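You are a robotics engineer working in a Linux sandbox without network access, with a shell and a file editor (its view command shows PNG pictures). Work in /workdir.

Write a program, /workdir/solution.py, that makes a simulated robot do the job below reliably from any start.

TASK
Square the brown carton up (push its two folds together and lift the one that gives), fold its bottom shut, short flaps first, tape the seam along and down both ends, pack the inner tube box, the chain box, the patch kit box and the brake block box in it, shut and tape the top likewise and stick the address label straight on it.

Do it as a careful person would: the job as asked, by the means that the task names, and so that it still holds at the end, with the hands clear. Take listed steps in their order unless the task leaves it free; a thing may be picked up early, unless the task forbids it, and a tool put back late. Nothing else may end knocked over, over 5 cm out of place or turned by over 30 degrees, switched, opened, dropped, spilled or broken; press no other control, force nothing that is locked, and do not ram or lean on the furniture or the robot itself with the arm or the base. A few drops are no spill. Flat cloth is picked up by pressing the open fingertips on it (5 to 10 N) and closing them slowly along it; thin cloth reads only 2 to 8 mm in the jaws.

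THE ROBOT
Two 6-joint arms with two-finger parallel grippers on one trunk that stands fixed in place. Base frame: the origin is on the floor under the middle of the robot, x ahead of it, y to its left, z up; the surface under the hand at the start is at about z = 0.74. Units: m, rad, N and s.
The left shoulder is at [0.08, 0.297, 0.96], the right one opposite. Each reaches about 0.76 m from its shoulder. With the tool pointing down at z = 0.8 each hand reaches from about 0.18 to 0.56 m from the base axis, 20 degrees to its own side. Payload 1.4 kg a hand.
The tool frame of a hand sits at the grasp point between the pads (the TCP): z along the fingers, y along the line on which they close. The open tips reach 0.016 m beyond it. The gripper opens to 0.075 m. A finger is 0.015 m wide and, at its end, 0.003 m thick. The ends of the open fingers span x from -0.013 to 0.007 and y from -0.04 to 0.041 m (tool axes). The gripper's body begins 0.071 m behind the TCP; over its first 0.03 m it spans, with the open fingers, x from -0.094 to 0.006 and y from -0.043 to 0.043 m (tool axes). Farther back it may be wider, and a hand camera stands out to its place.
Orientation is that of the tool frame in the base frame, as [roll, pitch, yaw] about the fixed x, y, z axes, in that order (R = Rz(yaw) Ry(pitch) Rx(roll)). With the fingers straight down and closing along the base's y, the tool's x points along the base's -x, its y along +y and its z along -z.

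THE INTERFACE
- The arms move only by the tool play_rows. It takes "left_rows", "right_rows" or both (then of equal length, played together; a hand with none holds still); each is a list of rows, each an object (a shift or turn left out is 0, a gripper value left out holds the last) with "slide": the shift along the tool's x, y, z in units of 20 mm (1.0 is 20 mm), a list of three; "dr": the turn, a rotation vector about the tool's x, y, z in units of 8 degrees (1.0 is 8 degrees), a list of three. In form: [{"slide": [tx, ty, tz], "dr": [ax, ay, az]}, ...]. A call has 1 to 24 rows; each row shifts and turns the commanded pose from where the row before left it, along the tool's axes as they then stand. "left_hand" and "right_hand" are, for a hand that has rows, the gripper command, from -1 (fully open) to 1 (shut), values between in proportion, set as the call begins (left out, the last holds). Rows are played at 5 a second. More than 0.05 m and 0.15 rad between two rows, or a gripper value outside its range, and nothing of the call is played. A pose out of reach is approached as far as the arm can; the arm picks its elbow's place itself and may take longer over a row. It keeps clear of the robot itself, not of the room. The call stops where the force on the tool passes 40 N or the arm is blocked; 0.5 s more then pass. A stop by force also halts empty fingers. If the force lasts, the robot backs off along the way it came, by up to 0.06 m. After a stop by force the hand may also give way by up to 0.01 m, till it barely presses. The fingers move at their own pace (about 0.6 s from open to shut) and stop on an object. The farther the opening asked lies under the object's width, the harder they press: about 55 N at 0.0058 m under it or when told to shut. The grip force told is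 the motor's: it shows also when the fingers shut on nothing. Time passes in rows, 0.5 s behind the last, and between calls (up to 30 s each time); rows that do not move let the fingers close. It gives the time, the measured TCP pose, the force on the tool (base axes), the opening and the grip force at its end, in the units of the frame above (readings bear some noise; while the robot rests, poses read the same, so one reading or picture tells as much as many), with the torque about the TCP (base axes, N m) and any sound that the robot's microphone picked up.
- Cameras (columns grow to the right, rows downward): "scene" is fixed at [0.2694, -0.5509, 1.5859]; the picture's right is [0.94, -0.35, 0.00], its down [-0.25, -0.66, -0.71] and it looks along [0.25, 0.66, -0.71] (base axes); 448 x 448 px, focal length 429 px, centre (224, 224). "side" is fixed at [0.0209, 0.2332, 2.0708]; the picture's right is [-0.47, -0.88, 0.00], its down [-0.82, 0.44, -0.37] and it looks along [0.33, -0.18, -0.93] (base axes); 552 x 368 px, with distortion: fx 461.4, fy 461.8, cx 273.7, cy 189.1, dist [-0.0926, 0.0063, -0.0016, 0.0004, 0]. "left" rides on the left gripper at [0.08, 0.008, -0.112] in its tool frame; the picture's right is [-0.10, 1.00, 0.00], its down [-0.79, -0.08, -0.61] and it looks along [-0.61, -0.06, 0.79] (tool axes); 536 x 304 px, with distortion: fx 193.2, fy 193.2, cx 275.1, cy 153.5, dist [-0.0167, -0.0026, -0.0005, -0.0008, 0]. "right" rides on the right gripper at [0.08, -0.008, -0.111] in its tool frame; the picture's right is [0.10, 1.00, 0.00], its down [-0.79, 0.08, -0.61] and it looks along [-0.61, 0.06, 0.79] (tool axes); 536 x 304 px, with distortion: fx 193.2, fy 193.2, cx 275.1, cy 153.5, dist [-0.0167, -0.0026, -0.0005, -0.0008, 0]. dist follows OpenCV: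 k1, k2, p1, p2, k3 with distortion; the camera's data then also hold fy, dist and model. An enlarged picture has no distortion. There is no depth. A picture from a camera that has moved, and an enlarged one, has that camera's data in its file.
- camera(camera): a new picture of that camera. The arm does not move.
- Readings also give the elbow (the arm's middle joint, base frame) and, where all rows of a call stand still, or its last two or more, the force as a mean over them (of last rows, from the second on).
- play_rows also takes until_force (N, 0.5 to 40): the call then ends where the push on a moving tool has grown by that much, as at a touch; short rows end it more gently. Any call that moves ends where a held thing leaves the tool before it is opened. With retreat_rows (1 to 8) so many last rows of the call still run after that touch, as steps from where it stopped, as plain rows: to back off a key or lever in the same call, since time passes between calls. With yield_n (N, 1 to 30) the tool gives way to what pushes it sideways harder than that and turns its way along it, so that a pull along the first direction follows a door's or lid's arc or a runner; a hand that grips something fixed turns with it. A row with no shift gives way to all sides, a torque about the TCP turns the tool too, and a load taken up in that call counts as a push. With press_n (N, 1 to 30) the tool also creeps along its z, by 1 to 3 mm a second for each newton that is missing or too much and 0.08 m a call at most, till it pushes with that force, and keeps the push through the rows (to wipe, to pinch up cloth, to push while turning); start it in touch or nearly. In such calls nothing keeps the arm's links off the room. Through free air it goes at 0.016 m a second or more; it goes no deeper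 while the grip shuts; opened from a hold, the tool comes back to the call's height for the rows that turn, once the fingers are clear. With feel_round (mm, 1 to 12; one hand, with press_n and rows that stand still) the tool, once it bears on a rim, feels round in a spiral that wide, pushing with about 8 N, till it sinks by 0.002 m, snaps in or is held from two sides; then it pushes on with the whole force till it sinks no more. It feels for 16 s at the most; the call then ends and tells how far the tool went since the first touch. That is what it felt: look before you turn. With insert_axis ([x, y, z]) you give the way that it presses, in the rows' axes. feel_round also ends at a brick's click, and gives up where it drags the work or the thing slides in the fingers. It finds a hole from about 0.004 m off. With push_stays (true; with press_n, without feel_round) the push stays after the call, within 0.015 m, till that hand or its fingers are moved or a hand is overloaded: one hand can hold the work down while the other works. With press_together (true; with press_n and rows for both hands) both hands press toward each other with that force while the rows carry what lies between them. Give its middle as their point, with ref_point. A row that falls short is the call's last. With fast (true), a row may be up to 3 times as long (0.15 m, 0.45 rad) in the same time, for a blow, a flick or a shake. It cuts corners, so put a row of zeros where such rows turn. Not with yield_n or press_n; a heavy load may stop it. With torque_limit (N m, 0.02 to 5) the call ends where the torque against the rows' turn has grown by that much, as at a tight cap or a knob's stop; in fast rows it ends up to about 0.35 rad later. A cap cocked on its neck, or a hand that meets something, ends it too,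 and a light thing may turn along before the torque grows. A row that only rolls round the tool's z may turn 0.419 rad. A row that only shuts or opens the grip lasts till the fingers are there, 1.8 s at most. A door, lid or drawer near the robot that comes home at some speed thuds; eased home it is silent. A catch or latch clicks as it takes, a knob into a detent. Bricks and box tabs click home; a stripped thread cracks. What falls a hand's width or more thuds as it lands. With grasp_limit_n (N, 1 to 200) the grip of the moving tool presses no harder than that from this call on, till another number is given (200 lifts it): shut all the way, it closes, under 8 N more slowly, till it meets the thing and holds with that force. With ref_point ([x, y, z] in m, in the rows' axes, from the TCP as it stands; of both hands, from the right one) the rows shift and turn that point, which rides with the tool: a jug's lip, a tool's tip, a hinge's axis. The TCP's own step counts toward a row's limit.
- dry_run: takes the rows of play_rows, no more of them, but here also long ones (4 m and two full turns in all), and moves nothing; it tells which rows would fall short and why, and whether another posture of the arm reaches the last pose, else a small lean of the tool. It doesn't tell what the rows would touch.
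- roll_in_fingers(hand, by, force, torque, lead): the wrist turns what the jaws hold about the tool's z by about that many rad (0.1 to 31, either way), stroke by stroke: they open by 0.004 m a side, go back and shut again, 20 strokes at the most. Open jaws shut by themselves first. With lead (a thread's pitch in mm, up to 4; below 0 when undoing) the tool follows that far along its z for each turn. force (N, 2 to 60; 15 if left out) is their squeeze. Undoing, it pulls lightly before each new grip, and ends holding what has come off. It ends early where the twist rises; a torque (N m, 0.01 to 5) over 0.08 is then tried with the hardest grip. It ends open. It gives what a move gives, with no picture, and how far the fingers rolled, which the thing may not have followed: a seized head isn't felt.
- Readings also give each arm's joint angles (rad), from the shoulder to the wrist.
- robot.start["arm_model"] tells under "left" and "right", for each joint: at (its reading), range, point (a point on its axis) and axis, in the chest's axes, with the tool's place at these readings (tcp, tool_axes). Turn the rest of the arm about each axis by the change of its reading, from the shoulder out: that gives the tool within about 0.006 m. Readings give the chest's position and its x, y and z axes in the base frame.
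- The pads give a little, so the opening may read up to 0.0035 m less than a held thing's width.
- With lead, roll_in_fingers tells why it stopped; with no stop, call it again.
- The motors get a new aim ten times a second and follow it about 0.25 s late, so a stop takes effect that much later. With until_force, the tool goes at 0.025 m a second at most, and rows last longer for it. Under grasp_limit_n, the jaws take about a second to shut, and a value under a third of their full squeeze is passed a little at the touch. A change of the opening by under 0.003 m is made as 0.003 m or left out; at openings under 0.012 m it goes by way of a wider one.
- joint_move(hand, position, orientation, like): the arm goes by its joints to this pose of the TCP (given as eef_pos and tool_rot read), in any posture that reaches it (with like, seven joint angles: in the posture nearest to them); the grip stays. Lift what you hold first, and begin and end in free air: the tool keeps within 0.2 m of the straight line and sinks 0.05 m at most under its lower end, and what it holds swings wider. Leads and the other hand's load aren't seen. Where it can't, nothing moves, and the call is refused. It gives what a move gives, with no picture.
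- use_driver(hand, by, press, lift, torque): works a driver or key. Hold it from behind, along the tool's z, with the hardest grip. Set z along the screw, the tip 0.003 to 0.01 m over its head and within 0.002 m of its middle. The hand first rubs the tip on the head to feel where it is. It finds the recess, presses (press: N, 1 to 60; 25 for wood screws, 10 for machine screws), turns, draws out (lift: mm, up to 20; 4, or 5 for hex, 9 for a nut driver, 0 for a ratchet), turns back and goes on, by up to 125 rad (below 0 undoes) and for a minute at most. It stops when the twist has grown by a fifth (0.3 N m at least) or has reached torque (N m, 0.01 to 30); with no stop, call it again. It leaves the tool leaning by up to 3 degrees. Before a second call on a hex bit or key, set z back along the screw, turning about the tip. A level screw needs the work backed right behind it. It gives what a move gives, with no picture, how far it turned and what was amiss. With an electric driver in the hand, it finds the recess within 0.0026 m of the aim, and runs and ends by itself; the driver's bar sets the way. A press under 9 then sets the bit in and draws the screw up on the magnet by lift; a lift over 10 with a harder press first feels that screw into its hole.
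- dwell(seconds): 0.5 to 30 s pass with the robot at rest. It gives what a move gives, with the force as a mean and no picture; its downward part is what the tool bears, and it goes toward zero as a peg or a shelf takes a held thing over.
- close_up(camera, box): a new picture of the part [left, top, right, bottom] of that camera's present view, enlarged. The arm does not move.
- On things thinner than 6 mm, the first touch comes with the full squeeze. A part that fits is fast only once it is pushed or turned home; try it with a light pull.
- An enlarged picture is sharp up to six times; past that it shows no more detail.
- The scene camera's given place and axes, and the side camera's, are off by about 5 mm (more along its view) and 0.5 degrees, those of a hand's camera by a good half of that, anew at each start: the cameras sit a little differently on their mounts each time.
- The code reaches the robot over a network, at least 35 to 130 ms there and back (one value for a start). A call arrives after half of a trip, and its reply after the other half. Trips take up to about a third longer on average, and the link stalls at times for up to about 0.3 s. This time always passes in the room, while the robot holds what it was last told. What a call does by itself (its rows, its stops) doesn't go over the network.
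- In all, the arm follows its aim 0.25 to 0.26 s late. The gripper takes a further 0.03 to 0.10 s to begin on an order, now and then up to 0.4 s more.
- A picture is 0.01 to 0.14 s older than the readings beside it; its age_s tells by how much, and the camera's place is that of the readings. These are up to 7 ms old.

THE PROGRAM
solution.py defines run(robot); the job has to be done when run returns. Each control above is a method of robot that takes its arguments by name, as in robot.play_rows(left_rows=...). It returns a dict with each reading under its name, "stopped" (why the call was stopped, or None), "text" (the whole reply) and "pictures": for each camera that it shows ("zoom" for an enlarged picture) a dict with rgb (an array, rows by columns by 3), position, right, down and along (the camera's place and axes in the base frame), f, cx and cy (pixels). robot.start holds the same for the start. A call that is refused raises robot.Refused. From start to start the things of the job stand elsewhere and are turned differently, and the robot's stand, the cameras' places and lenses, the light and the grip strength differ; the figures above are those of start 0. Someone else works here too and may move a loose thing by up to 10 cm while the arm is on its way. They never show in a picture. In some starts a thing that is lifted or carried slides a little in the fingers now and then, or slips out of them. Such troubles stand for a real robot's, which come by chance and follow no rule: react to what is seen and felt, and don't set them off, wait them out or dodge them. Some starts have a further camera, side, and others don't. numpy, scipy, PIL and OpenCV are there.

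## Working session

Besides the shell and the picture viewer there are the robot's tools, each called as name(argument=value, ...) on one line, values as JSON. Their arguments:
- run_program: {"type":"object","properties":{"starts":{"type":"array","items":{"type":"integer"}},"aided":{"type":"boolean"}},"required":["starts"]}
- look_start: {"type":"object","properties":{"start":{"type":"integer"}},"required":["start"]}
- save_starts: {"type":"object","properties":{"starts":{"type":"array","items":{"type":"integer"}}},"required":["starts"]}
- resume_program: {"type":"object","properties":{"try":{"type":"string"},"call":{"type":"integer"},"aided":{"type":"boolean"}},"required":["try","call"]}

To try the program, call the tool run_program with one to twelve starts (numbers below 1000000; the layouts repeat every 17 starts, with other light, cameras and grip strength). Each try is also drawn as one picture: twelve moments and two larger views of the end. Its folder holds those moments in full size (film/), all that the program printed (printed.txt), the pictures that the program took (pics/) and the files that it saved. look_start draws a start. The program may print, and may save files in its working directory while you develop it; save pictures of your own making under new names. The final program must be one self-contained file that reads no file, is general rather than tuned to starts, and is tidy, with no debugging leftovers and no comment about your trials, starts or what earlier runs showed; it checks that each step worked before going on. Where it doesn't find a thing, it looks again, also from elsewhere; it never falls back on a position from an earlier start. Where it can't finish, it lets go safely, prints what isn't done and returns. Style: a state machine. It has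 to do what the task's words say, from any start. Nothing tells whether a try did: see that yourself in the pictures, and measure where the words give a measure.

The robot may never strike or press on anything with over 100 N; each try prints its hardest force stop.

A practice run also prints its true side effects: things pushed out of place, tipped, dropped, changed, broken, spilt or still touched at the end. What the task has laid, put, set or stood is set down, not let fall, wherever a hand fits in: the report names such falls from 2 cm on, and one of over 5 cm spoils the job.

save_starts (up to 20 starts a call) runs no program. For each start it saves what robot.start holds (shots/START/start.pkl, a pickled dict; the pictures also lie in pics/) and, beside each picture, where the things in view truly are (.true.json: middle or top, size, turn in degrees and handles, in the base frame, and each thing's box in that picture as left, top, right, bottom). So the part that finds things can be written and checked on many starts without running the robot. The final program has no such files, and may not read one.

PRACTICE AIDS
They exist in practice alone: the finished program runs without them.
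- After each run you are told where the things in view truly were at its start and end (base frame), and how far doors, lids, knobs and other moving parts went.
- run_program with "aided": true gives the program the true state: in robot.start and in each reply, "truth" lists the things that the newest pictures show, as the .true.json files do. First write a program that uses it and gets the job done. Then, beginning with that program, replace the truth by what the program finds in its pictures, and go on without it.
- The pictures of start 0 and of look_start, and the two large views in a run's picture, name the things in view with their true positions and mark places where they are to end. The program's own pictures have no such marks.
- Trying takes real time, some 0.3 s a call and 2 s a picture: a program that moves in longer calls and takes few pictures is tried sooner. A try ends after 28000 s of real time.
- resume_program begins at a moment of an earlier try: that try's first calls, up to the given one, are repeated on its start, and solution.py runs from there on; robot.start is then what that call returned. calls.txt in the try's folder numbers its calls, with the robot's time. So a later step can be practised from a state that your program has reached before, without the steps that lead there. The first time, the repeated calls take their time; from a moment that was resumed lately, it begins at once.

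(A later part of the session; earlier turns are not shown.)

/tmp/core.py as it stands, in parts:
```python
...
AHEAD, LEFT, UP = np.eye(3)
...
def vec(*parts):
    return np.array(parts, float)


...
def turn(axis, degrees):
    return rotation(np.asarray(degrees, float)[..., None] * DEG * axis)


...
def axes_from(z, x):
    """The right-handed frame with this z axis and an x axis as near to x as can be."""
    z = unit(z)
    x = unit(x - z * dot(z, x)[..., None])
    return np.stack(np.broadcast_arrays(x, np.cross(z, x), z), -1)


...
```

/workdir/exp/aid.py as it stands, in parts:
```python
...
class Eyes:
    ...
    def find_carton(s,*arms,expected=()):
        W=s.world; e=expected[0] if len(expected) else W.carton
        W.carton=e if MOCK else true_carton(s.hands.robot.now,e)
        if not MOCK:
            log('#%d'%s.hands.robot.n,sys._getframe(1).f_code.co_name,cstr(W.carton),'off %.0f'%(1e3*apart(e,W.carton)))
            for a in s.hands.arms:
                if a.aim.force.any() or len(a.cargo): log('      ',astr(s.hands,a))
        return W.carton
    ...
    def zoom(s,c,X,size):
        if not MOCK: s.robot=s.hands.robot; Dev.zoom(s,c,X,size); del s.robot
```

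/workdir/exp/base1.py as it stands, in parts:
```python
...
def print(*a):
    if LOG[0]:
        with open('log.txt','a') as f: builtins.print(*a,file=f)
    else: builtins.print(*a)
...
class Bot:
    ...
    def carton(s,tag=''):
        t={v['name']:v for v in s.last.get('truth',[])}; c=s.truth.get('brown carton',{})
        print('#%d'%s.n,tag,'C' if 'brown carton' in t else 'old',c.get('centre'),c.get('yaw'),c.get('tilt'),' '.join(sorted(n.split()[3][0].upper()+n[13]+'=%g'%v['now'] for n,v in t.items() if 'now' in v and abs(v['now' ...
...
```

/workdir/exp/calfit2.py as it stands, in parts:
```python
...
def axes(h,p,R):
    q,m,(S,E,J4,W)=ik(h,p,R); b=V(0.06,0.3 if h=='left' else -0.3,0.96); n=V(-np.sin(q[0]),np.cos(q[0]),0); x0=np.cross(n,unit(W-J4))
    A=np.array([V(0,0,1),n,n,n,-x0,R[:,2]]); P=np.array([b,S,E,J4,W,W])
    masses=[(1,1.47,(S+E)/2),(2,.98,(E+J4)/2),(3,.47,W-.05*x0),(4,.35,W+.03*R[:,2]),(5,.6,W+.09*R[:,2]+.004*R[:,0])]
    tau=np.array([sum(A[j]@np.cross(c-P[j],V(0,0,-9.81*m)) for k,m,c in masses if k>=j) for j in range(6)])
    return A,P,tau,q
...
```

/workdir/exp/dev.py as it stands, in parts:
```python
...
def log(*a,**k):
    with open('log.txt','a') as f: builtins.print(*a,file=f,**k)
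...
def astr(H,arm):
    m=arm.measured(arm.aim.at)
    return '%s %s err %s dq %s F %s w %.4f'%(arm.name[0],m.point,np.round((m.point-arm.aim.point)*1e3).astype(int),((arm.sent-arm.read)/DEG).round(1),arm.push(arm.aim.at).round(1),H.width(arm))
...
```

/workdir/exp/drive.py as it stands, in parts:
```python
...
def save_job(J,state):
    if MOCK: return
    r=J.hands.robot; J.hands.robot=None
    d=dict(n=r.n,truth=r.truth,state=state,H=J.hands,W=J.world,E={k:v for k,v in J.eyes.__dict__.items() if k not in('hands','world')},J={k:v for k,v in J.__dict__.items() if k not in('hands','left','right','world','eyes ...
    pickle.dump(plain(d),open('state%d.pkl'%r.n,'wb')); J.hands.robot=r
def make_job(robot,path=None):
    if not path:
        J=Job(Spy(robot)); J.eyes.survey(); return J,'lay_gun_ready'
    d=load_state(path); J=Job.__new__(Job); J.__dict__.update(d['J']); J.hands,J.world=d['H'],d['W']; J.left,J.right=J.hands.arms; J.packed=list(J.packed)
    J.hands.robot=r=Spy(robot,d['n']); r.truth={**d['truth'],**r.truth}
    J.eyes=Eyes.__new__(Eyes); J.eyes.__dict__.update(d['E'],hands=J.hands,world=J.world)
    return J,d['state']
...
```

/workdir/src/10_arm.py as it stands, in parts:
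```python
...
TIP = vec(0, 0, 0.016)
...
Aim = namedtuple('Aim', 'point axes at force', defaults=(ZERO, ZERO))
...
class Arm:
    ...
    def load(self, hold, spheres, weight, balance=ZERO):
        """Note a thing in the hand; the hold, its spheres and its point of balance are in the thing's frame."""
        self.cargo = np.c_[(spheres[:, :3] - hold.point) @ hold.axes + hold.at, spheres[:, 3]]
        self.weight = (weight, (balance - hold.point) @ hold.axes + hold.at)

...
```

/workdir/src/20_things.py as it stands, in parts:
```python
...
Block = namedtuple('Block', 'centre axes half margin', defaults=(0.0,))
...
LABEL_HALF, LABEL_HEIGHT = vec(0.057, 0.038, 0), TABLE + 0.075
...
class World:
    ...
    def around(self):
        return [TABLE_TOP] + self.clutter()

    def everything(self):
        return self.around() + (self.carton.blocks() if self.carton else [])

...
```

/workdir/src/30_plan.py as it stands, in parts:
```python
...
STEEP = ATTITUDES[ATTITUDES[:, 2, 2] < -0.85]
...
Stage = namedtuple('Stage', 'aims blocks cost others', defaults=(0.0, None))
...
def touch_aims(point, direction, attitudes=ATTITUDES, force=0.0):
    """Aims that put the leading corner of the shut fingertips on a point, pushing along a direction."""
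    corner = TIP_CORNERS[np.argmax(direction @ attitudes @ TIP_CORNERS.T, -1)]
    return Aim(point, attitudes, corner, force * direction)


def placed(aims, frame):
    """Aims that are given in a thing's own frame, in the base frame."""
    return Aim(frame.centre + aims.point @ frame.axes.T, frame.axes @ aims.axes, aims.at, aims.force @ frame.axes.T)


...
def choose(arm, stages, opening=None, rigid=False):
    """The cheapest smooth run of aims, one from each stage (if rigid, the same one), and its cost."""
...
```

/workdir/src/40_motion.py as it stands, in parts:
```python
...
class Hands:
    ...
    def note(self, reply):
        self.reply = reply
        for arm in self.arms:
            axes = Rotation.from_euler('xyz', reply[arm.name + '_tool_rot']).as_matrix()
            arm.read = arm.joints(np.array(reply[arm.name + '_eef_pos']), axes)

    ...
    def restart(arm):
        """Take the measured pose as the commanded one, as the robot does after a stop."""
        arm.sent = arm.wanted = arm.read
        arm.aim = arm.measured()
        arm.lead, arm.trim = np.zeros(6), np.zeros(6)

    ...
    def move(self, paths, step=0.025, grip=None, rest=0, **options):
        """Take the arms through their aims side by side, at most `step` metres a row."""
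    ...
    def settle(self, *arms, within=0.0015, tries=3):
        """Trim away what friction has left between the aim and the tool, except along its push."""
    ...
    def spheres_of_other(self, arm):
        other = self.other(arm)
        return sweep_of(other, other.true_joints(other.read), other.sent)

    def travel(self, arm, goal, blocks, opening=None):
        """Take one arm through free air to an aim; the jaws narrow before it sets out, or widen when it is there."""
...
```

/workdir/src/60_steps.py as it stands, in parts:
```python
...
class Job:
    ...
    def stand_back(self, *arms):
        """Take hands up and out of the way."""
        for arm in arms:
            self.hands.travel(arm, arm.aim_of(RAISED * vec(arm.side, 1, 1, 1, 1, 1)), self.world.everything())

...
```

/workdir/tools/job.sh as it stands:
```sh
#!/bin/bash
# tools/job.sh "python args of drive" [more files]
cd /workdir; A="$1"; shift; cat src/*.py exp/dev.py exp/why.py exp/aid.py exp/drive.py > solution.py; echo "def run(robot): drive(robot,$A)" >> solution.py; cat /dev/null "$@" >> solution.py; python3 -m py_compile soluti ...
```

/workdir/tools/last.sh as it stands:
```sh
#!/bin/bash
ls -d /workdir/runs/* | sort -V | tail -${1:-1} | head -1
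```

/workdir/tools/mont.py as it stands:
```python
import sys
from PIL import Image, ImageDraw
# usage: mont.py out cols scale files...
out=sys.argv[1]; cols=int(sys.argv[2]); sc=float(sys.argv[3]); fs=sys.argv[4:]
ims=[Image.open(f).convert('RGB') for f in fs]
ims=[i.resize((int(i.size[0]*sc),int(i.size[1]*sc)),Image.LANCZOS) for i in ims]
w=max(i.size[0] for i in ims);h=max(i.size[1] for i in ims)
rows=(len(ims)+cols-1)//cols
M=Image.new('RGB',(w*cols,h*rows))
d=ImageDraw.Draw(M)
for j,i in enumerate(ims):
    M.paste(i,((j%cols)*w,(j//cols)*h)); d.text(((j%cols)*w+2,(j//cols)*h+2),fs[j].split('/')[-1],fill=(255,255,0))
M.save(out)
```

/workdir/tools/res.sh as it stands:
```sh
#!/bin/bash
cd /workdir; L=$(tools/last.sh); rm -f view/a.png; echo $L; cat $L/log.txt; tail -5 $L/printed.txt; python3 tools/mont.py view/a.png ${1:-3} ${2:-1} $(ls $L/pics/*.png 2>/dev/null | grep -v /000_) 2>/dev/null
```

View /workdir/view/a.png

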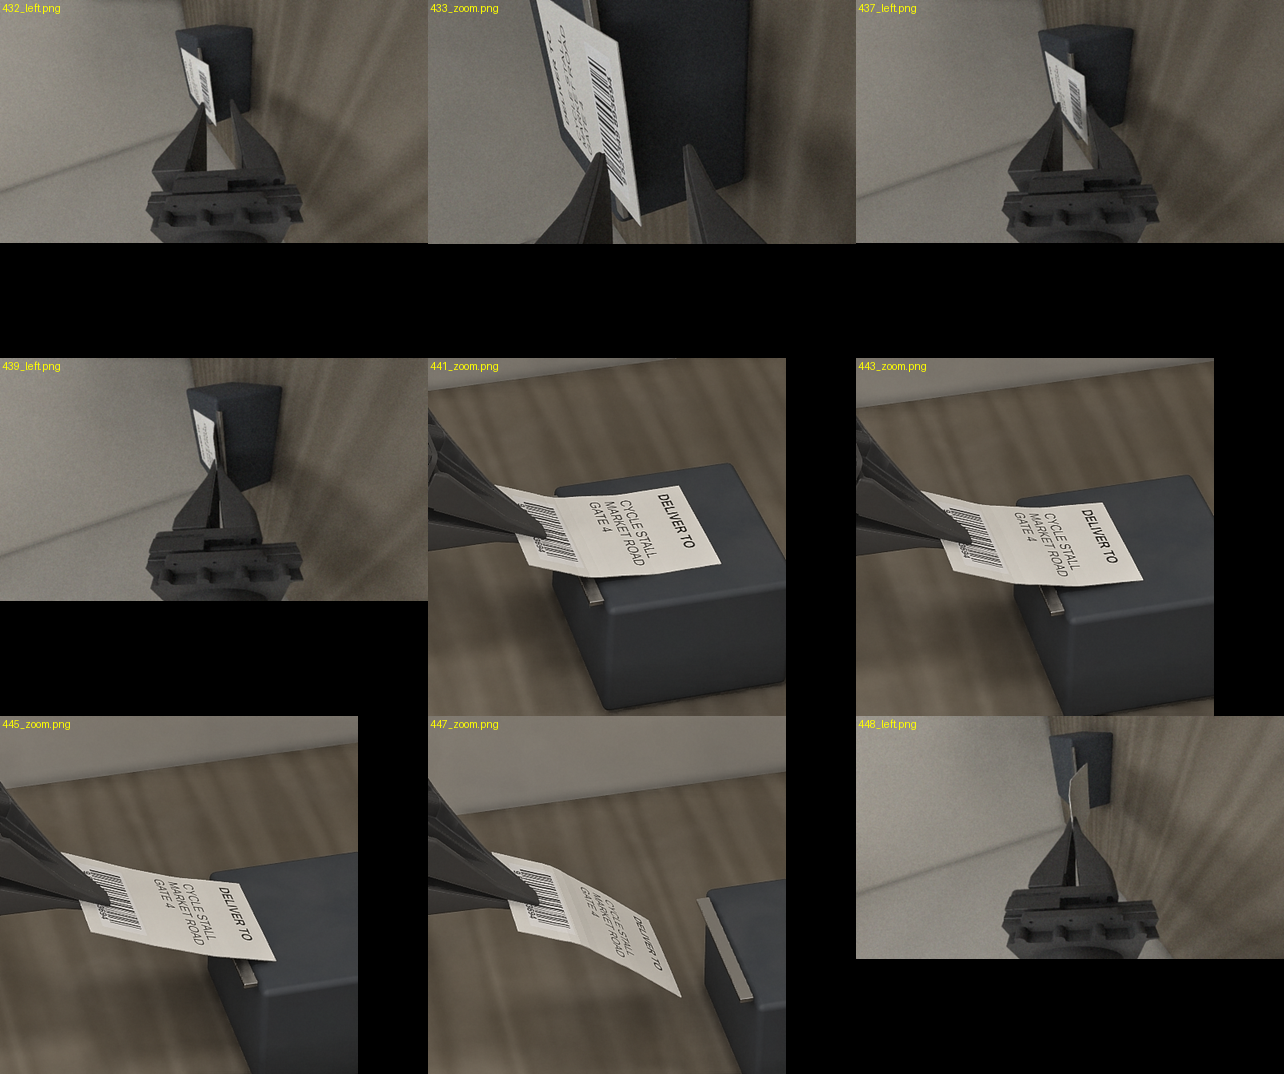

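```bash
cd /workdir; export OMP_NUM_THREADS=1; cat > exp/e39.py <<'EOF'

def ltell(J,tag):
    t=J.hands.robot.now.get('address label'); lid=J.world.carton.lid(); log('#%d'%J.hands.robot.n,tag,t and ((t['centre']-lid.centre)@lid.axes,t['yaw'],t['tilt'],t['foot_top_z']))
    for a in J.hands.arms: log('    ',astr(J.hands,a))
    J.eyes.zoom('scene',lid.centre,.25)
def run(robot):
    J,_=make_job(robot,'/workdir/runs/084_start14/state386.pkl'); H=J.hands; L,R=H.arms; W=J.world; E=J.eyes
    lid=W.carton.lid(); goal=Block(lid.centre+.04*lid.axes[:,1],lid.axes@turn(UP,180),LABEL_HALF)
    def A(x,h,p): return placed(Aim(vec(x,0,h),axes_from(turn(LEFT,p)@AHEAD,-LEFT),TIP),goal)
    H.travel(L,A(-.01,.08,25),W.everything()); H.settle(L); ltell(J,'over')
    H.move({L:[A(-.01,.055,25),A(-.025,.035,28)]},step=.005); ltell(J,'touch')
    H.move({L:[A(-.033,.018,30),A(-.035,.006,33)]},step=.005); ltell(J,'laid'); save_job(J,'x')
    sp=H.spheres_of_other(R); B=W.around()
    way,c=choose(R,[Stage(touch_aims(goal.centre+x*goal.axes[:,0]+h*UP,-UP,STEEP,f),B,2*(1+STEEP[:,2,2]),o) for x,h,f,o in((.035,.03,0,sp),(.035,0,0,sp),(.035,0,6,sp),(0,0,5,None),(-.045,0,5,None),(-.045,0,0,None),(-.045,.06,0,None))],0,True); log(c)
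    H.travel(R,way[0],W.everything(),0); H.settle(R); H.move({R:way[1:3]},step=.006); ltell(J,'pressed'); save_job(J,'x')
    H.move({L:A(-.035,.01,33)},grip={L:.008},rest=2); ltell(J,'open')
    H.move({L:A(-.07,.02,33)},step=.006); ltell(J,'back')
    H.move({L:A(-.16,.06,33)}); ltell(J,'away')
    H.move({R:way[3:]},step=.006); J.stand_back(R); ltell(J,'wiped'); H.robot.camera(camera='left')
EOF
tools/job.sh None exp/e39.py; python3 tools/mock.py runs/084_start14/state386.pkl | tail -1
```

```text
mock ok: 18 calls 139 rows ~40 s, cpu 0.3
```

resume_program(try="084_start14", call=386, aided=true)

```text
start 14: the program ran to its end; ended at 901 s after 24 calls; force stops 0; side effects: none; picture: runs/085_start14/film.png
truly, at the start (base frame, m): brown carton middle [0.4, -0.04, 0.742], turned -90.0 degrees; inner tube box middle [0.32, 0.155, 0.761], turned 2.0 degrees; brown carton inside top [0.355, -0.04, 0.823], turned -90.0 degrees; chain box middle [0.298, 0.248, 0.755], turned 59.0 degrees; patch kit box middle [0.45, 0.15, 0.752], turned -93.0 degrees; brake block box middle [0.423, 0.265, 0.755], turned -76.0 degrees; address label middle [0.575, 0.19, 0.815], turned -90.0 degrees; brown carton left bottom flap middle [0.313, -0.01, 0.748], turned to 0.0 degrees (shut 90.0, open 0.0); brown carton front bottom flap middle [0.309, -0.04, 0.742], turned to 0.0 degrees (shut 90.0, open 0.0); brown carton back bottom flap middle [0.309, -0.2, 0.751], turned to 0.0 degrees (shut 90.0, open 0.0); brown carton left wall middle [0.4, -0.01, 0.748], turned to 2.0 degrees (shut 90.0, open 0.0); brown carton right bottom flap middle [0.312, -0.23, 0.745], turned to -0.0 degrees (shut 90.0, open 0.0); brown carton back wall middle [0.4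, -0.2, 0.751], turned to 178.0 degrees (shut 90.0, open 0.0); brown carton right wall middle [0.4, -0.23, 0.745], turned to 2.0 degrees (shut 90.0, open 0.0); brown carton left top flap middle [0.487, -0.01, 0.748], turned to 0.0 degrees (shut 90.0, open 0.0); brown carton front top flap middle [0.491, -0.04, 0.742], turned to 0.0 degrees (shut 90.0, open 0.0)
truly, at the end (base frame, m): brown carton middle [0.372, -0.167, 0.792], turned -118.0 degrees; address label middle [0.366, -0.08, 0.845], turned -179.0 degrees; brown carton left wall middle [0.351, -0.032, 0.792], turned to 88.2 degrees (shut 90.0, open 0.0); brown carton left top flap middle [0.333, -0.068, 0.839], turned to 89.9 degrees (shut 90.0, open 0.0); brown carton back top flap middle [0.261, -0.113, 0.843], turned to 90.2 degrees (shut 90.0, open 0.0); brown carton front top flap middle [0.336, -0.148, 0.843], turned to 90.2 degrees (shut 90.0, open 0.0); brown carton back wall middle [0.225, -0.094, 0.792], turned to 91.8 degrees (shut 90.0, open 0.0); brown carton right top flap middle [0.264, -0.193, 0.839], turned to 89.9 degrees (shut 90.0, open 0.0); label feeder middle [0.601, 0.19, 0.777], turned -90.0 degrees; brown carton right wall middle [0.246, -0.229, 0.792], turned to 88.2 degrees (shut 90.0, open 0.0)
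truly, parts that move: brown carton left bottom flap turns from 90 (shut) to 0 (open) degrees: 0 at the start, 0 to 0 on the way, 0 at the end; brown carton front bottom flap turns from 90 (shut) to 0 (open) degrees: 0 at the start, 0 to 90 on the way, 90 at the end; brown carton back bottom flap turns from 90 (shut) to 0 (open) degrees: 0 at the start, 0 to 90 on the way, 90 at the end; brown carton left wall turns from 90 (shut) to 0 (open) degrees: 2 at the start, 2 to 88.2 on the way, 88.2 at the end; brown carton right bottom flap turns from 90 (shut) to 0 (open) degrees: -0 at the start, -0 to 89.7 on the way, 89.7 at the end; brown carton back wall turns from 90 (shut) to 0 (open) degrees: 178 at the start, 91.8 to 178 on the way, 91.8 at the end; brown carton right wall turns from 90 (shut) to 0 (open) degrees: 2 at the start, 2 to 88.2 on the way, 88.2 at the end; brown carton left top flap turns from 90 (shut) to 0 (open) degrees: 0 at the start, 0 to 90 on the way, 89.9 at the end
```

```bash
cd /workdir; tools/res.sh 3 0.7
```

```text
/workdir/runs/085_start14
#388 over (array([-0.02 ,  0.036,  0.056]), 176.0, 38, [0.868, 0.934])
     l [ 0.361 -0.09   0.925] err [-1  0  1] dq [ 0.4  0.6 -0.7  1.8 -1.2  1.6] F [-0.4  5.5  0.9] w 0.0003
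     r [ 0.271 -0.322  1.189] err [ 0 -1  1] dq [ 0.2 -0.4  0.2  0.9 -0.5  0.7] F [-1.6 -0.   1.1] w 0.0549
#390 touch (array([-0.012,  0.036,  0.022]), 176.0, 24, [0.845, 0.89])
     l [ 0.362 -0.075  0.88 ] err [-1  0  1] dq [0.3 0.4 0.2 0.8 0.5 1.3] F [ 0.3  3.3 -0.5] w 0.0003
     r [ 0.271 -0.322  1.189] err [ 0 -1  1] dq [ 0.2 -0.4  0.2  0.9 -0.5  0.7] F [-1.6 -0.   1.1] w 0.0549
#392 laid (array([-0.006,  0.036,  0.011]), 176.0, 0, [0.845, 0.867])
     l [ 0.361 -0.068  0.855] err [-2 -3  5] dq [ 0.3  0.7 -0.3  1.5  1.1  1.8] F [ 0.3  3.2 -1. ] w 0.0003
     r [ 0.271 -0.322  1.189] err [ 0 -1  1] dq [ 0.2 -0.4  0.2  0.9 -0.5  0.7] F [-1.6 -0.   1.1] w 0.0549
0.0
#398 pressed (array([-0.006,  0.036,  0.01 ]), 176.0, 0, [0.845, 0.866])
     l [ 0.362 -0.068  0.854] err [-2 -3  4] dq [ 0.4  0.6 -0.1  1.1  0.7  1.7] F [ 0.5  4.1 -0. ] w 0.0003
     r [ 0.358 -0.139  0.842] err [ 0 -4 -2] dq [ 0.1  0.1  1.4 -1.5 -1.5 -0.2] F [-0.2  0.9 -9.3] w 0.0000
#400 open (array([-0.005,  0.036,  0.008]), 176.0, 0, [0.845, 0.862])
     l [ 0.363 -0.067  0.855] err [-1 -2  0] dq [ 0.3 -0.4  0.3  0.7  0.5  1. ] F [0.8 4.3 1.2] w 0.0088
     r [ 0.358 -0.139  0.842] err [ 0 -4 -2] dq [ 0.1  0.1  1.4 -1.5 -1.5 -0.2] F [-0.2  0.9 -9.3] w 0.0000
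#402 back (array([-0.004,  0.036,  0.001]), 176.0, 0, [0.845, 0.847])
     l [ 0.366 -0.031  0.865] err [ 0 -1  1] dq [ 0.4 -0.2  0.4  0.9 -0.9  1.2] F [-0.2  5.3  2.6] w 0.0088
     r [ 0.358 -0.139  0.842] err [ 0 -4 -2] dq [ 0.1  0.1  1.4 -1.5 -1.5 -0.2] F [-0.2  0.9 -9.3] w 0.0000
#404 away (array([-0.004,  0.036,  0.001]), 176.0, 0, [0.845, 0.847])
     l [0.376 0.056 0.905] err [ 2 -3  0] dq [ 0.5  0.2 -1.   3.3 -1.1  2.8] F [-1.2  8.9  4.6] w 0.0088
     r [ 0.358 -0.138  0.842] err [ 0 -4 -2] dq [ 0.1  0.1  1.5 -1.5 -1.5 -0.2] F [-0.1  0.8 -9.2] w 0.0000
#408 wiped (array([0.02 , 0.036, 0.   ]), -179.0, 0, [0.845, 0.846])
     l [0.372 0.058 0.905] err [-2 -2  0] dq [ 0.4  0.2 -0.9  1.8 -0.9  2. ] F [-0.1  6.3  3.7] w 0.0088
     r [ 0.273 -0.319  1.19 ] err [2 2 2] dq [-0.8 -0.8  0.6  0.8  1.1 -1.7] F [-1.8  0.2  1.1] w 0.0000
```

View /workdir/view/a.png

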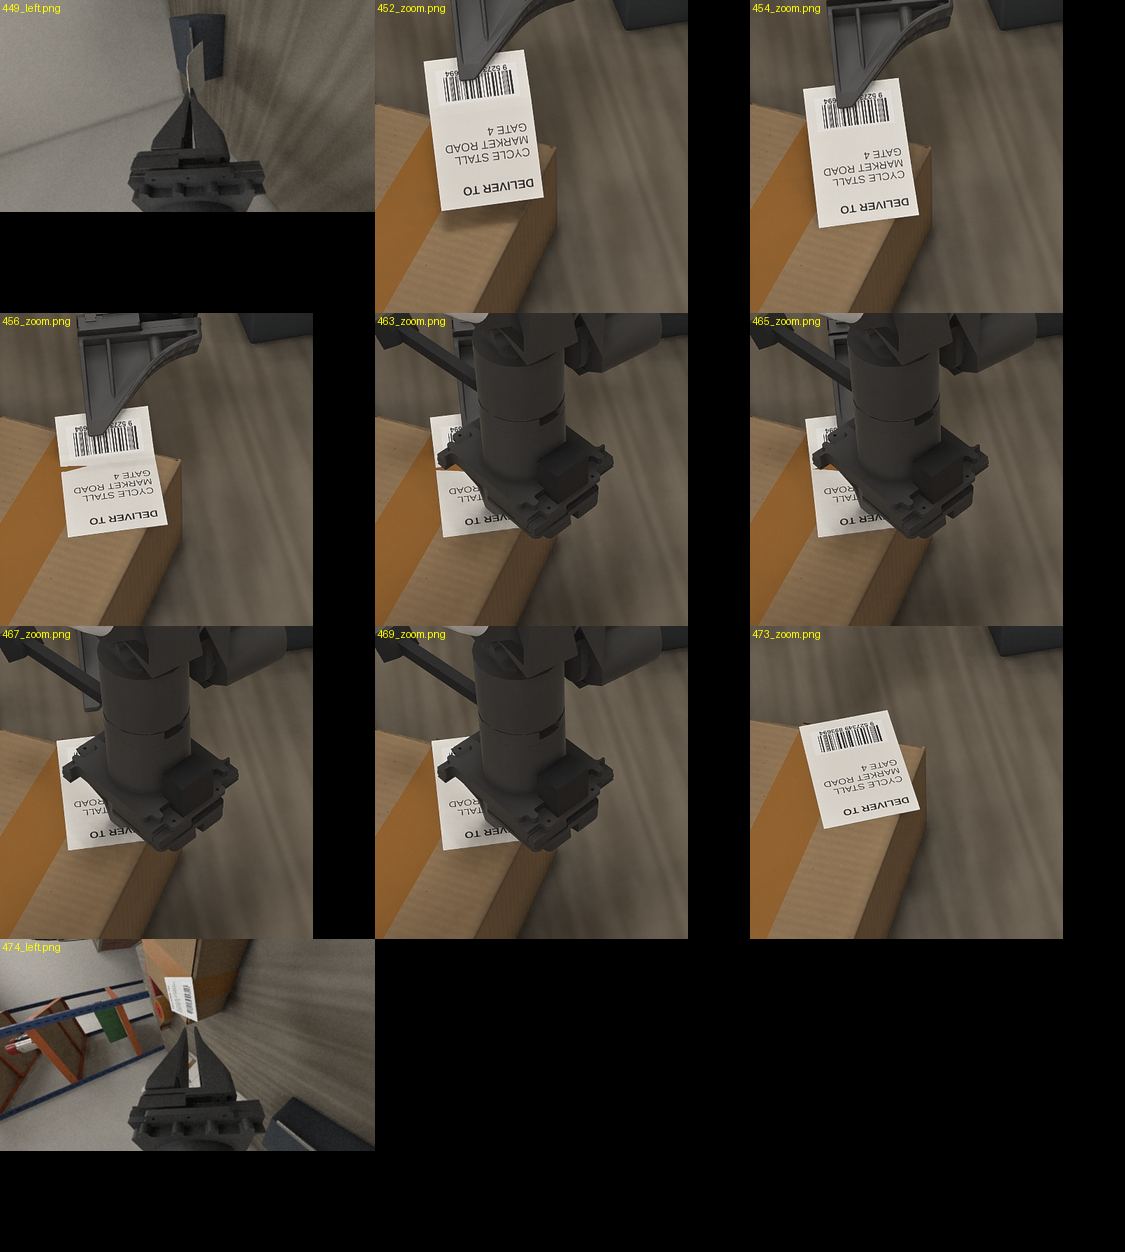

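```bash
cd /workdir; export OMP_NUM_THREADS=1; cat > exp/e40.py <<'EOF'

def ltell(J,tag):
    t=J.hands.robot.now.get('address label'); lid=J.eyes.find_carton().lid(); log('#%d'%J.hands.robot.n,tag,t and ((t['centre']-lid.centre)@lid.axes,t['yaw'],t['tilt'],t['foot_top_z']))
    for a in J.hands.arms[:1]: log('    ',astr(J.hands,a))
    J.eyes.zoom('scene',vec(.366,-.08,.845),.2)
def run(robot):
    J,_=make_job(robot,'/workdir/runs/084_start14/state386.pkl'); H=J.hands; L,R=H.arms; W=J.world; E=J.eyes
    H.robot.joint_move(hand='left',position=list(robot.start['left_eef_pos']),orientation=list(robot.start['left_tool_rot'])); H.note(robot.start)
    for a in H.arms: H.restart(a)
    goal=Block(vec(.366,-.08,.845),turn(UP,-89),LABEL_HALF)
    def A(x,h,p): return placed(Aim(vec(x,.02,h),axes_from(turn(LEFT,p)@AHEAD,-LEFT),TIP),goal)
    H.move({L:A(-.09,-.02,5)},grip={L:0}); H.settle(L); H.move({L:A(-.043,-.015,5)},step=.01); ltell(J,'under')
    for h in(0,.01,.02): H.move({L:A(-.043,h,5)},step=.005); ltell(J,h)
EOF
tools/job.sh None exp/e40.py
```

```text
(no output)
```

resume_program(try="085_start14", call=410, aided=true)

```text
start 14: the program ran to its end; ended at 912 s after 12 calls; force stops 0; side effects: spares label is still touched; picture: runs/086_start14/film.png
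truly, at the start (base frame, m): brown carton middle [0.4, -0.04, 0.742], turned -90.0 degrees; inner tube box middle [0.32, 0.155, 0.761], turned 2.0 degrees; brown carton inside top [0.355, -0.04, 0.823], turned -90.0 degrees; chain box middle [0.298, 0.248, 0.755], turned 59.0 degrees; patch kit box middle [0.45, 0.15, 0.752], turned -93.0 degrees; brake block box middle [0.423, 0.265, 0.755], turned -76.0 degrees; address label middle [0.575, 0.19, 0.815], turned -90.0 degrees; brown carton left bottom flap middle [0.313, -0.01, 0.748], turned to 0.0 degrees (shut 90.0, open 0.0); brown carton front bottom flap middle [0.309, -0.04, 0.742], turned to 0.0 degrees (shut 90.0, open 0.0); brown carton back bottom flap middle [0.309, -0.2, 0.751], turned to 0.0 degrees (shut 90.0, open 0.0); brown carton left wall middle [0.4, -0.01, 0.748], turned to 2.0 degrees (shut 90.0, open 0.0); brown carton right bottom flap middle [0.312, -0.23, 0.745], turned to -0.0 degrees (shut 90.0, open 0.0); brown carton back wall middle [0.4, -0.2, 0.751], turned to 178.0 degrees (shut 90.0, open 0.0); brown carton right wall middle [0.4, -0.23, 0.745], turned to 2.0 degrees (shut 90.0, open 0.0); brown carton left top flap middle [0.487, -0.01, 0.748], turned to 0.0 degrees (shut 90.0, open 0.0); brown carton front top flap middle [0.491, -0.04, 0.742], turned to 0.0 degrees (shut 90.0, open 0.0)
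truly, at the end (base frame, m): brown carton middle [0.372, -0.167, 0.792], turned -118.0 degrees; address label middle [0.366, -0.086, 0.858], turned -179.0 degrees; brown carton left top flap middle [0.333, -0.068, 0.839], turned to 89.9 degrees (shut 90.0, open 0.0); brown carton left wall middle [0.351, -0.032, 0.792], turned to 88.2 degrees (shut 90.0, open 0.0); brown carton front top flap middle [0.336, -0.148, 0.843], turned to 90.2 degrees (shut 90.0, open 0.0); brown carton back top flap middle [0.261, -0.113, 0.843], turned to 90.2 degrees (shut 90.0, open 0.0); brown carton back wall middle [0.225, -0.094, 0.792], turned to 91.8 degrees (shut 90.0, open 0.0); brown carton right top flap middle [0.264, -0.193, 0.839], turned to 89.9 degrees (shut 90.0, open 0.0); brown carton right wall middle [0.246, -0.229, 0.792], turned to 88.2 degrees (shut 90.0, open 0.0); label feeder middle [0.601, 0.19, 0.777], turned -90.0 degrees; carton leaflet middle [0.764, -0.16, 0.873], turned -90.0 degrees; red tape gun middle [0.448, -0.436, 0.769], turned 5.0 degrees
truly, parts that move: brown carton left bottom flap turns from 90 (shut) to 0 (open) degrees: 0 at the start, 0 to 0 on the way, 0 at the end; brown carton front bottom flap turns from 90 (shut) to 0 (open) degrees: 0 at the start, 0 to 0 on the way, 0 at the end; brown carton back bottom flap turns from 90 (shut) to 0 (open) degrees: 0 at the start, 0 to 0 on the way, 0 at the end; brown carton left wall turns from 90 (shut) to 0 (open) degrees: 2 at the start, 2 to 88.2 on the way, 88.2 at the end; brown carton right bottom flap turns from 90 (shut) to 0 (open) degrees: -0 at the start, -0 to -0 on the way, -0 at the end; brown carton back wall turns from 90 (shut) to 0 (open) degrees: 178 at the start, 91.8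 to 178 on the way, 91.8 at the end; brown carton right wall turns from 90 (shut) to 0 (open) degrees: 2 at the start, 2 to 88.2 on the way, 88.2 at the end; brown carton left top flap turns from 90 (shut) to 0 (open) degrees: 0 at the start, 0 to 90 on the way, 89.9 at the end
```

```bash
cd /workdir; tools/res.sh 5 0.6| sed 's/z \[[-0. ]*1.\]//; s/[TB].=90 //g'
```

```text
/workdir/runs/086_start14
#391 ltell [ 0.299 -0.13   0.792] yaw 62/0  th 88 off 146
#391 under (array([ 0.076, -0.036,  0.   ]), -179.0, 0, [0.845, 0.846])
     l [ 0.386 -0.037  0.831] err [ 1 -1  1] dq [ 0.   0.4 -0.4  0.8  0.3 -0.9] F [ 0.2 -0.4 -0.4] w 0.0000
#393 ltell [ 0.299 -0.13   0.792] yaw 62/0  th 88 off 0
#393 0 (array([ 0.075, -0.036,  0.004]), -179.0, 0, [0.845, 0.853])
     l [ 0.386 -0.037  0.846] err [ 1 -1  1] dq [-0.  -0.1 -0.   0.5  0.2 -0.5] F [ 0.  -0.5  0. ] w 0.0000
#395 ltell [ 0.299 -0.13   0.792] yaw 62/0  th 88 off 0
#395 0.01 (array([ 0.075, -0.037,  0.009]), -179.0, 0, [0.845, 0.864])
     l [ 0.385 -0.037  0.855] err [0 0 0] dq [-0.  -0.1 -0.3  0.8  0.2 -0.4] F [ 0.  -0.7 -0.1] w 0.0000
#397 ltell [ 0.299 -0.13   0.792] yaw 62/0  th 88 off 0
#397 0.02 (array([ 0.071, -0.039,  0.013]), -179.0, 0, [0.845, 0.872])
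     l [ 0.386 -0.037  0.865] err [ 1 -1  0] dq [-0.  -0.2  0.1  0.4  0.2 -0.5] F [ 0.2 -0.2  0.1] w 0.0000
```

View /workdir/view/a.png

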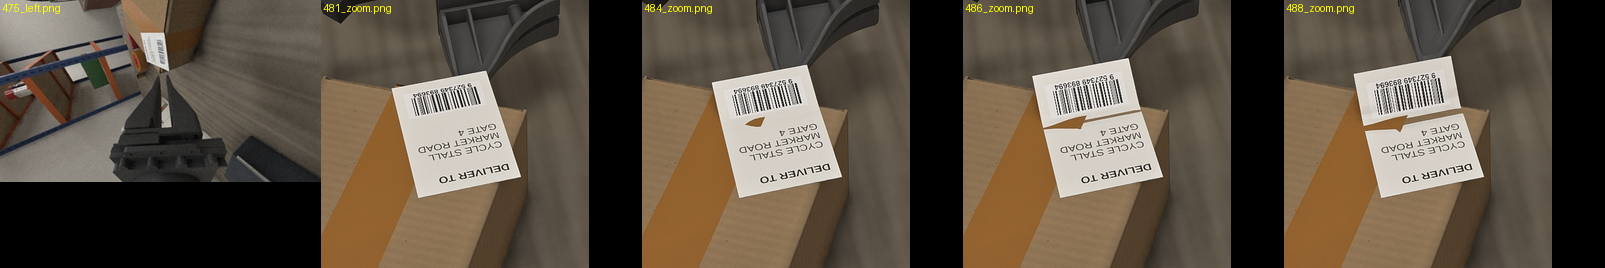

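```bash
cd /workdir; export OMP_NUM_THREADS=1; cat exp/calfit.py | head -70; python3 - <<'EOF'
import pickle
st=pickle.load(open('/workdir/shots/14/start.pkl','rb'))
for k,p in st['pictures'].items(): print(k,{a:(b.shape if a=='rgb' else b) for a,b in p.items()})
d=pickle.load(open('/workdir/runs/005_start14/cal.pkl','rb')); print(type(d),len(d),d[0].keys() if isinstance(d,list) and isinstance(d[0],dict) else [type(x) for x in d[0]])
for s in range(17):
    p=pickle.load(open('/workdir/shots/%d/start.pkl'%s,'rb'))['pictures']; print(s,[(k,v['rgb'].shape[:2],round(v['f']),'dist' in v) for k,v in p.items()])
EOF
```

```text
import sys; sys.path.insert(0,'/workdir/exp')
from base0 import *
import cv2
from scipy.optimize import least_squares
from scipy.ndimage import map_coordinates, gaussian_filter
def segs(g):
    a,bb,c,d,e=g  # long flap tip, short flap tip, long inset, short inset
    zt=0.7526; zl=lambda x: 0.747+(x+.11)/.16*0.0056
    P=lambda x,y,z=None:[x,y,zl(x) if z is None else z]
    # ccw seen from above, inside on left
    S=[(P(-.11+d,-bb),P(.05-d,-bb)),(P(.05+c,-a,zt),P(.27-c,-a,zt)),(P(.27-c,-a,zt),P(.27-c,-.052,zt)),(P(.27+e,-.05,zt),P(.27+e,.05,zt)),(P(.27-c,.052,zt),P(.27-c,a,zt)),
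       (P(.27-c,a,zt),P(.05+c,a,zt)),(P(.05-d,bb),P(-.11+d,bb)),(P(-.11+d,bb),P(-.11+d,.05)),(P(-.11-e,.046),P(-.11-e,-.046)),(P(-.11+d,-.05),P(-.11+d,-bb)),
       (P(.05-d,-bb),P(.05-d,-.05)),(P(.05+c,-.052,zt),P(.05+c,-a,zt)),(P(.05-d,.05),P(.05-d,bb)),(P(.05+c,a,zt),P(.05+c,.052,zt))]
    X=[];T=[]
    for (p,q),n in zip(S,[14,20,8,8,8,20,14,8,8,8,6,6,6,6]):
        p,q=V(*p),V(*q)
        for t in np.linspace(.08,.92,n): X.append(p+(q-p)*t); T.append(unit(q-p))
    return np.array(X),np.array(T)
def moved(p,x):
    R=rv(x[3:]); q=dict(p); q['position']=p['position']+x[:3]
    for k in('right','down','along'): q[k]=R@p[k]
    return q
def proj(p,X):
    d=np.array(X,float)-p['position']; z=d@p['along']
    x,y=d@p['right']/z, d@p['down']/z
    if 'dist' in p:
        k=p['dist']; r2=np.minimum(x*x+y*y,5); s=1+k[0]*r2+k[1]*r2*r2; x,y=x*s+2*k[2]*x*y+k[3]*(r2+2*x*x),y*s+k[2]*(r2+2*y*y)+2*k[3]*x*y
    return np.stack([p['cx']+p['f']*x-.5,p['cy']+p.get('fy',p['f'])*y-.5],-1)
G0=[.1302,.1265,.002,.002,0.]
def fit(p,O,mask,sig=(.015,.07)):
    X,T=segs(G0); Rc=Rz(-90*D); X=X@Rc.T+O; T=T@Rc.T; N3=np.cross(T,[0,0,1])
    im=p['rgb'].astype(float); ch=gaussian_filter(im[...,0]-im[...,2],1.); lum=gaussian_filter(im[...,:2].mean(2),.5)
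    x=np.zeros(6); H,W=ch.shape
    for rad in (30,16,8,4,3,2,2):
        q=moved(p,x); u=proj(q,X); t=proj(q,X+1e-3*T)-u; t/=np.linalg.norm(t,axis=1)[:,None]; n=np.c_[t[:,1],-t[:,0]]
        n*=np.sign(((proj(q,X+1e-3*N3)-u)*n).sum(1))[:,None]
        s=np.arange(-rad,rad+.01,.25 if rad>3 else .1); f=ch if rad>3 else lum
        def smp(f,o): U=u[:,None]+(s+o)[None,:,None]*n[:,None]; return map_coordinates(f,[U[...,1],U[...,0]],order=1,cval=np.nan)
        g=smp(f,-1)-smp(f,1); g[~(smp(mask,0)<.01)]=0; g=np.nan_to_num(g)
        i=g.argmax(1); ok=(g.max(1)>6)&(i>0)&(i<len(s)-1)
        if rad>4: ok[-24:]=False
        tg=u+s[i][:,None]*n
        def res(x): return np.r_[((proj(moved(p,x),X[ok])-tg[ok])*n[ok]).sum(1)/(rad/8),x[:3]/sig[0],x[3:]/sig[1]]
        r=least_squares(res,x,loss='cauchy',x_scale=.01); x=r.x
    e=r.fun[:-6]*rad/8
    return x,ok,tg,n,np.median(np.abs(e))
if __name__=='__main__':
  for st in (3,8,14):
    data,z,truth,am=pickle.load(open(f'runs/005_start{st}/cal.pkl','rb'))
    O=V(*truth['brown carton']['centre'][:2],0); obs=[]
    for p in z:
        x,ok,tg,n,e=fit(p,O,np.zeros(p['rgb'].shape[:2]),(.006,.01)); print(st,'fixed',(x[:3]*1e3).round(1),(x[3:]/D).round(2),ok.sum(),round(e,2))
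    for h in('right','left'):
        ds=[d for d in data if d[0]==h]
        m=(np.percentile(np.array([d[1]['rgb'][...,0] for d in ds]),85,axis=0)<105).astype(np.uint8); m[:100]=0; m=cv2.dilate(m,np.ones((9,9),np.uint8)).astype(float)
        for k,(_,p,r,c) in enumerate(ds):
            x,ok,tg,n,e=fit(p,O,m); P=V(*r[h+'_eef_pos']); R=Rot.from_euler('xyz',r[h+'_tool_rot']).as_matrix()
            dp=x[:3]+(rv(x[3:])-np.eye(3))@(P-p['position'])
            if k%3==0: print(st,h[0],np.round(r[h+'_joint angles'],1)[[0,1,3,4,5,6]],'dTCP',(dp*1e3).round(1),'rot',(x[3:]/D).round(1),'tool',(R.T@x[3:]/D).round(1),ok.sum(),round(e,2))
            obs.append((h,{a:b for a,b in p.items() if a!='rgb'},r,c,x,ok,tg,n,e))
    pickle.dump((obs,O),open(f'/tmp/obs{st}.pkl','wb'))
scene {'position': array([ 0.2936, -0.6668,  1.4917]), 'right': array([ 0.9707, -0.2404,  0.    ]), 'down': array([-0.1692, -0.683 , -0.7105]), 'along': array([ 0.1708,  0.6897, -0.7037]), 'f': 449.6, 'cx': 224.0, 'cy': 224.0, 'age_s': 0.093, 'rgb': (448, 448, 3)}
right {'position': array([ 0.1856, -0.071 ,  1.1028]), 'right': array([-0.1058,  0.9944,  0.0084]), 'down': array([0.7862, 0.0785, 0.6131]), 'along': array([ 0.6089,  0.0715, -0.7899]), 'f': 193.2, 'cx': 275.1, 'cy': 153.5, 'fy': 193.2, 'dist': array([-0.0167, -0.0026, -0.0005, -0.0008,  0.    ]), 'model': 'radial', 'age_s': 0.019, 'rgb': (304, 536, 3)}
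left {'position': array([0.2099, 0.1778, 1.1316]), 'right': array([ 0.1083,  0.994 , -0.0094]), 'down': array([ 0.784 , -0.0797,  0.6156]), 'along': array([ 0.6112, -0.0741, -0.788 ]), 'f': 193.2, 'cx': 275.1, 'cy': 153.5, 'fy': 193.2, 'dist': array([-0.0167, -0.0026, -0.0005, -0.0008,  0.    ]), 'model': 'radial', 'age_s': 0.014, 'rgb': (304, 536, 3)}
side {'position': array([ 0.5782, -0.1012,  1.7714]), 'right': array([0.5032, 0.8641, 0.    ]), 'down': array([ 0.8525, -0.4965, -0.1636]), 'along': array([-0.1414,  0.0823, -0.9865]), 'f': 350.8, 'cx': 273.7, 'cy': 189.1, 'fy': 351.1, 'dist': array([-0.0926,  0.0063, -0.0016,  0.0004,  0.    ]), 'model': 'radial', 'age_s': 0.06, 'rgb': (368, 552, 3)}
<class 'tuple'> 4 [<class 'tuple'>, <class 'tuple'>, <class 'tuple'>, <class 'tuple'>, <class 'tuple'>, <class 'tuple'>, <class 'tuple'>, <class 'tuple'>, <class 'tuple'>, <class 'tuple'>, <class 'tuple'>, <class 'tuple'>, <class 'tuple'>, <class 'tuple'>, <class 'tuple'>, <class 'tuple'>, <class 'tuple'>, <class 'tuple'>, <class 'tuple'>, <class 'tuple'>, <class 'tuple'>, <class 'tuple'>, <class 'tuple'>, <class 'tuple'>, <class 'tuple'>, <class 'tuple'>, <class 'tuple'>, <class 'tuple'>, <class 'tuple'>, <class 'tuple'>, <class 'tuple'>, <class 'tuple'>, <class 'tuple'>, <class 'tuple'>, <class 'tuple'>, <class 'tuple'>, <class 'tuple'>, <class 'tuple'>, <class 'tuple'>, <class 'tuple'>, <class 'tuple'>, <class 'tuple'>, <class 'tuple'>, <class 'tuple'>, <class 'tuple'>, <class 'tuple'>, <class 'tuple'>, <class 'tuple'>, <class 'tuple'>, <class 'tuple'>, <class 'tuple'>, <class 'tuple'>, <class 'tuple'>, <class 'tuple'>, <class 'tuple'>, <class 'tuple'>, <class 'tuple'>, <class 'tuple'>, <class 'tuple'>, <class 'tuple'>]
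0 [('scene', (448, 448), 429, False), ('right', (304, 536), 193, True), ('left', (304, 536), 193, True), ('side', (368, 552), 461, True)]
1 [('scene', (448, 448), 448, False), ('right', (304, 536), 193, True), ('left', (304, 536), 193, True), ('side', (368, 552), 461, True)]
2 [('scene', (448, 448), 466, False), ('right', (304, 536), 193, True), ('left', (304, 536), 193, True), ('side', (368, 552), 406, True)]
3 [('scene', (448, 448), 435, False), ('right', (304, 536), 193, True), ('left', (304, 536), 193, True), ('side', (368, 552), 455, True)]
4 [('scene', (448, 448), 397, False), ('right', (304, 536), 193, True), ('left', (304, 536), 193, True), ('side', (368, 552), 434, True)]
5 [('scene', (448, 448), 516, False), ('right', (304, 536), 193, True), ('left', (304, 536), 193, True), ('side', (368, 552), 424, True)]
6 [('scene', (448, 448), 502, False), ('right', (304, 536), 193, True), ('left', (304, 536), 193, True), ('side', (368, 552), 461, True)]
7 [('scene', (448, 448), 408, False), ('right', (304, 536), 193, True), ('left', (304, 536), 193, True), ('side', (368, 552), 461, True)]
8 [('scene', (448, 448), 523, False), ('right', (304, 536), 193, True), ('left', (304, 536), 193, True), ('side', (368, 552), 461, True)]
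9 [('scene', (448, 448), 468, False), ('right', (304, 536), 193, True), ('left', (304, 536), 193, True), ('side', (368, 552), 461, True)]
10 [('scene', (448, 448), 468, False), ('right', (304, 536), 193, True), ('left', (304, 536), 193, True), ('side', (368, 552), 454, True)]
11 [('scene', (448, 448), 410, False), ('right', (304, 536), 193, True), ('left', (304, 536), 193, True), ('side', (368, 552), 345, True)]
12 [('scene', (448, 448), 547, False), ('right', (304, 536), 193, True), ('left', (304, 536), 193, True), ('side', (368, 552), 397, True)]
13 [('scene', (448, 448), 385, False), ('right', (304, 536), 193, True), ('left', (304, 536), 193, True), ('side', (368, 552), 446, True)]
14 [('scene', (448, 448), 450, False), ('right', (304, 536), 193, True), ('left', (304, 536), 193, True), ('side', (368, 552), 351, True)]
15 [('scene', (448, 448), 417, False), ('right', (304, 536), 193, True), ('left', (304, 536), 193, True), ('side', (368, 552), 461, True)]
16 [('scene', (448, 448), 448, False), ('right', (304, 536), 193, True), ('left', (304, 536), 193, True), ('side', (368, 552), 328, True)]
```

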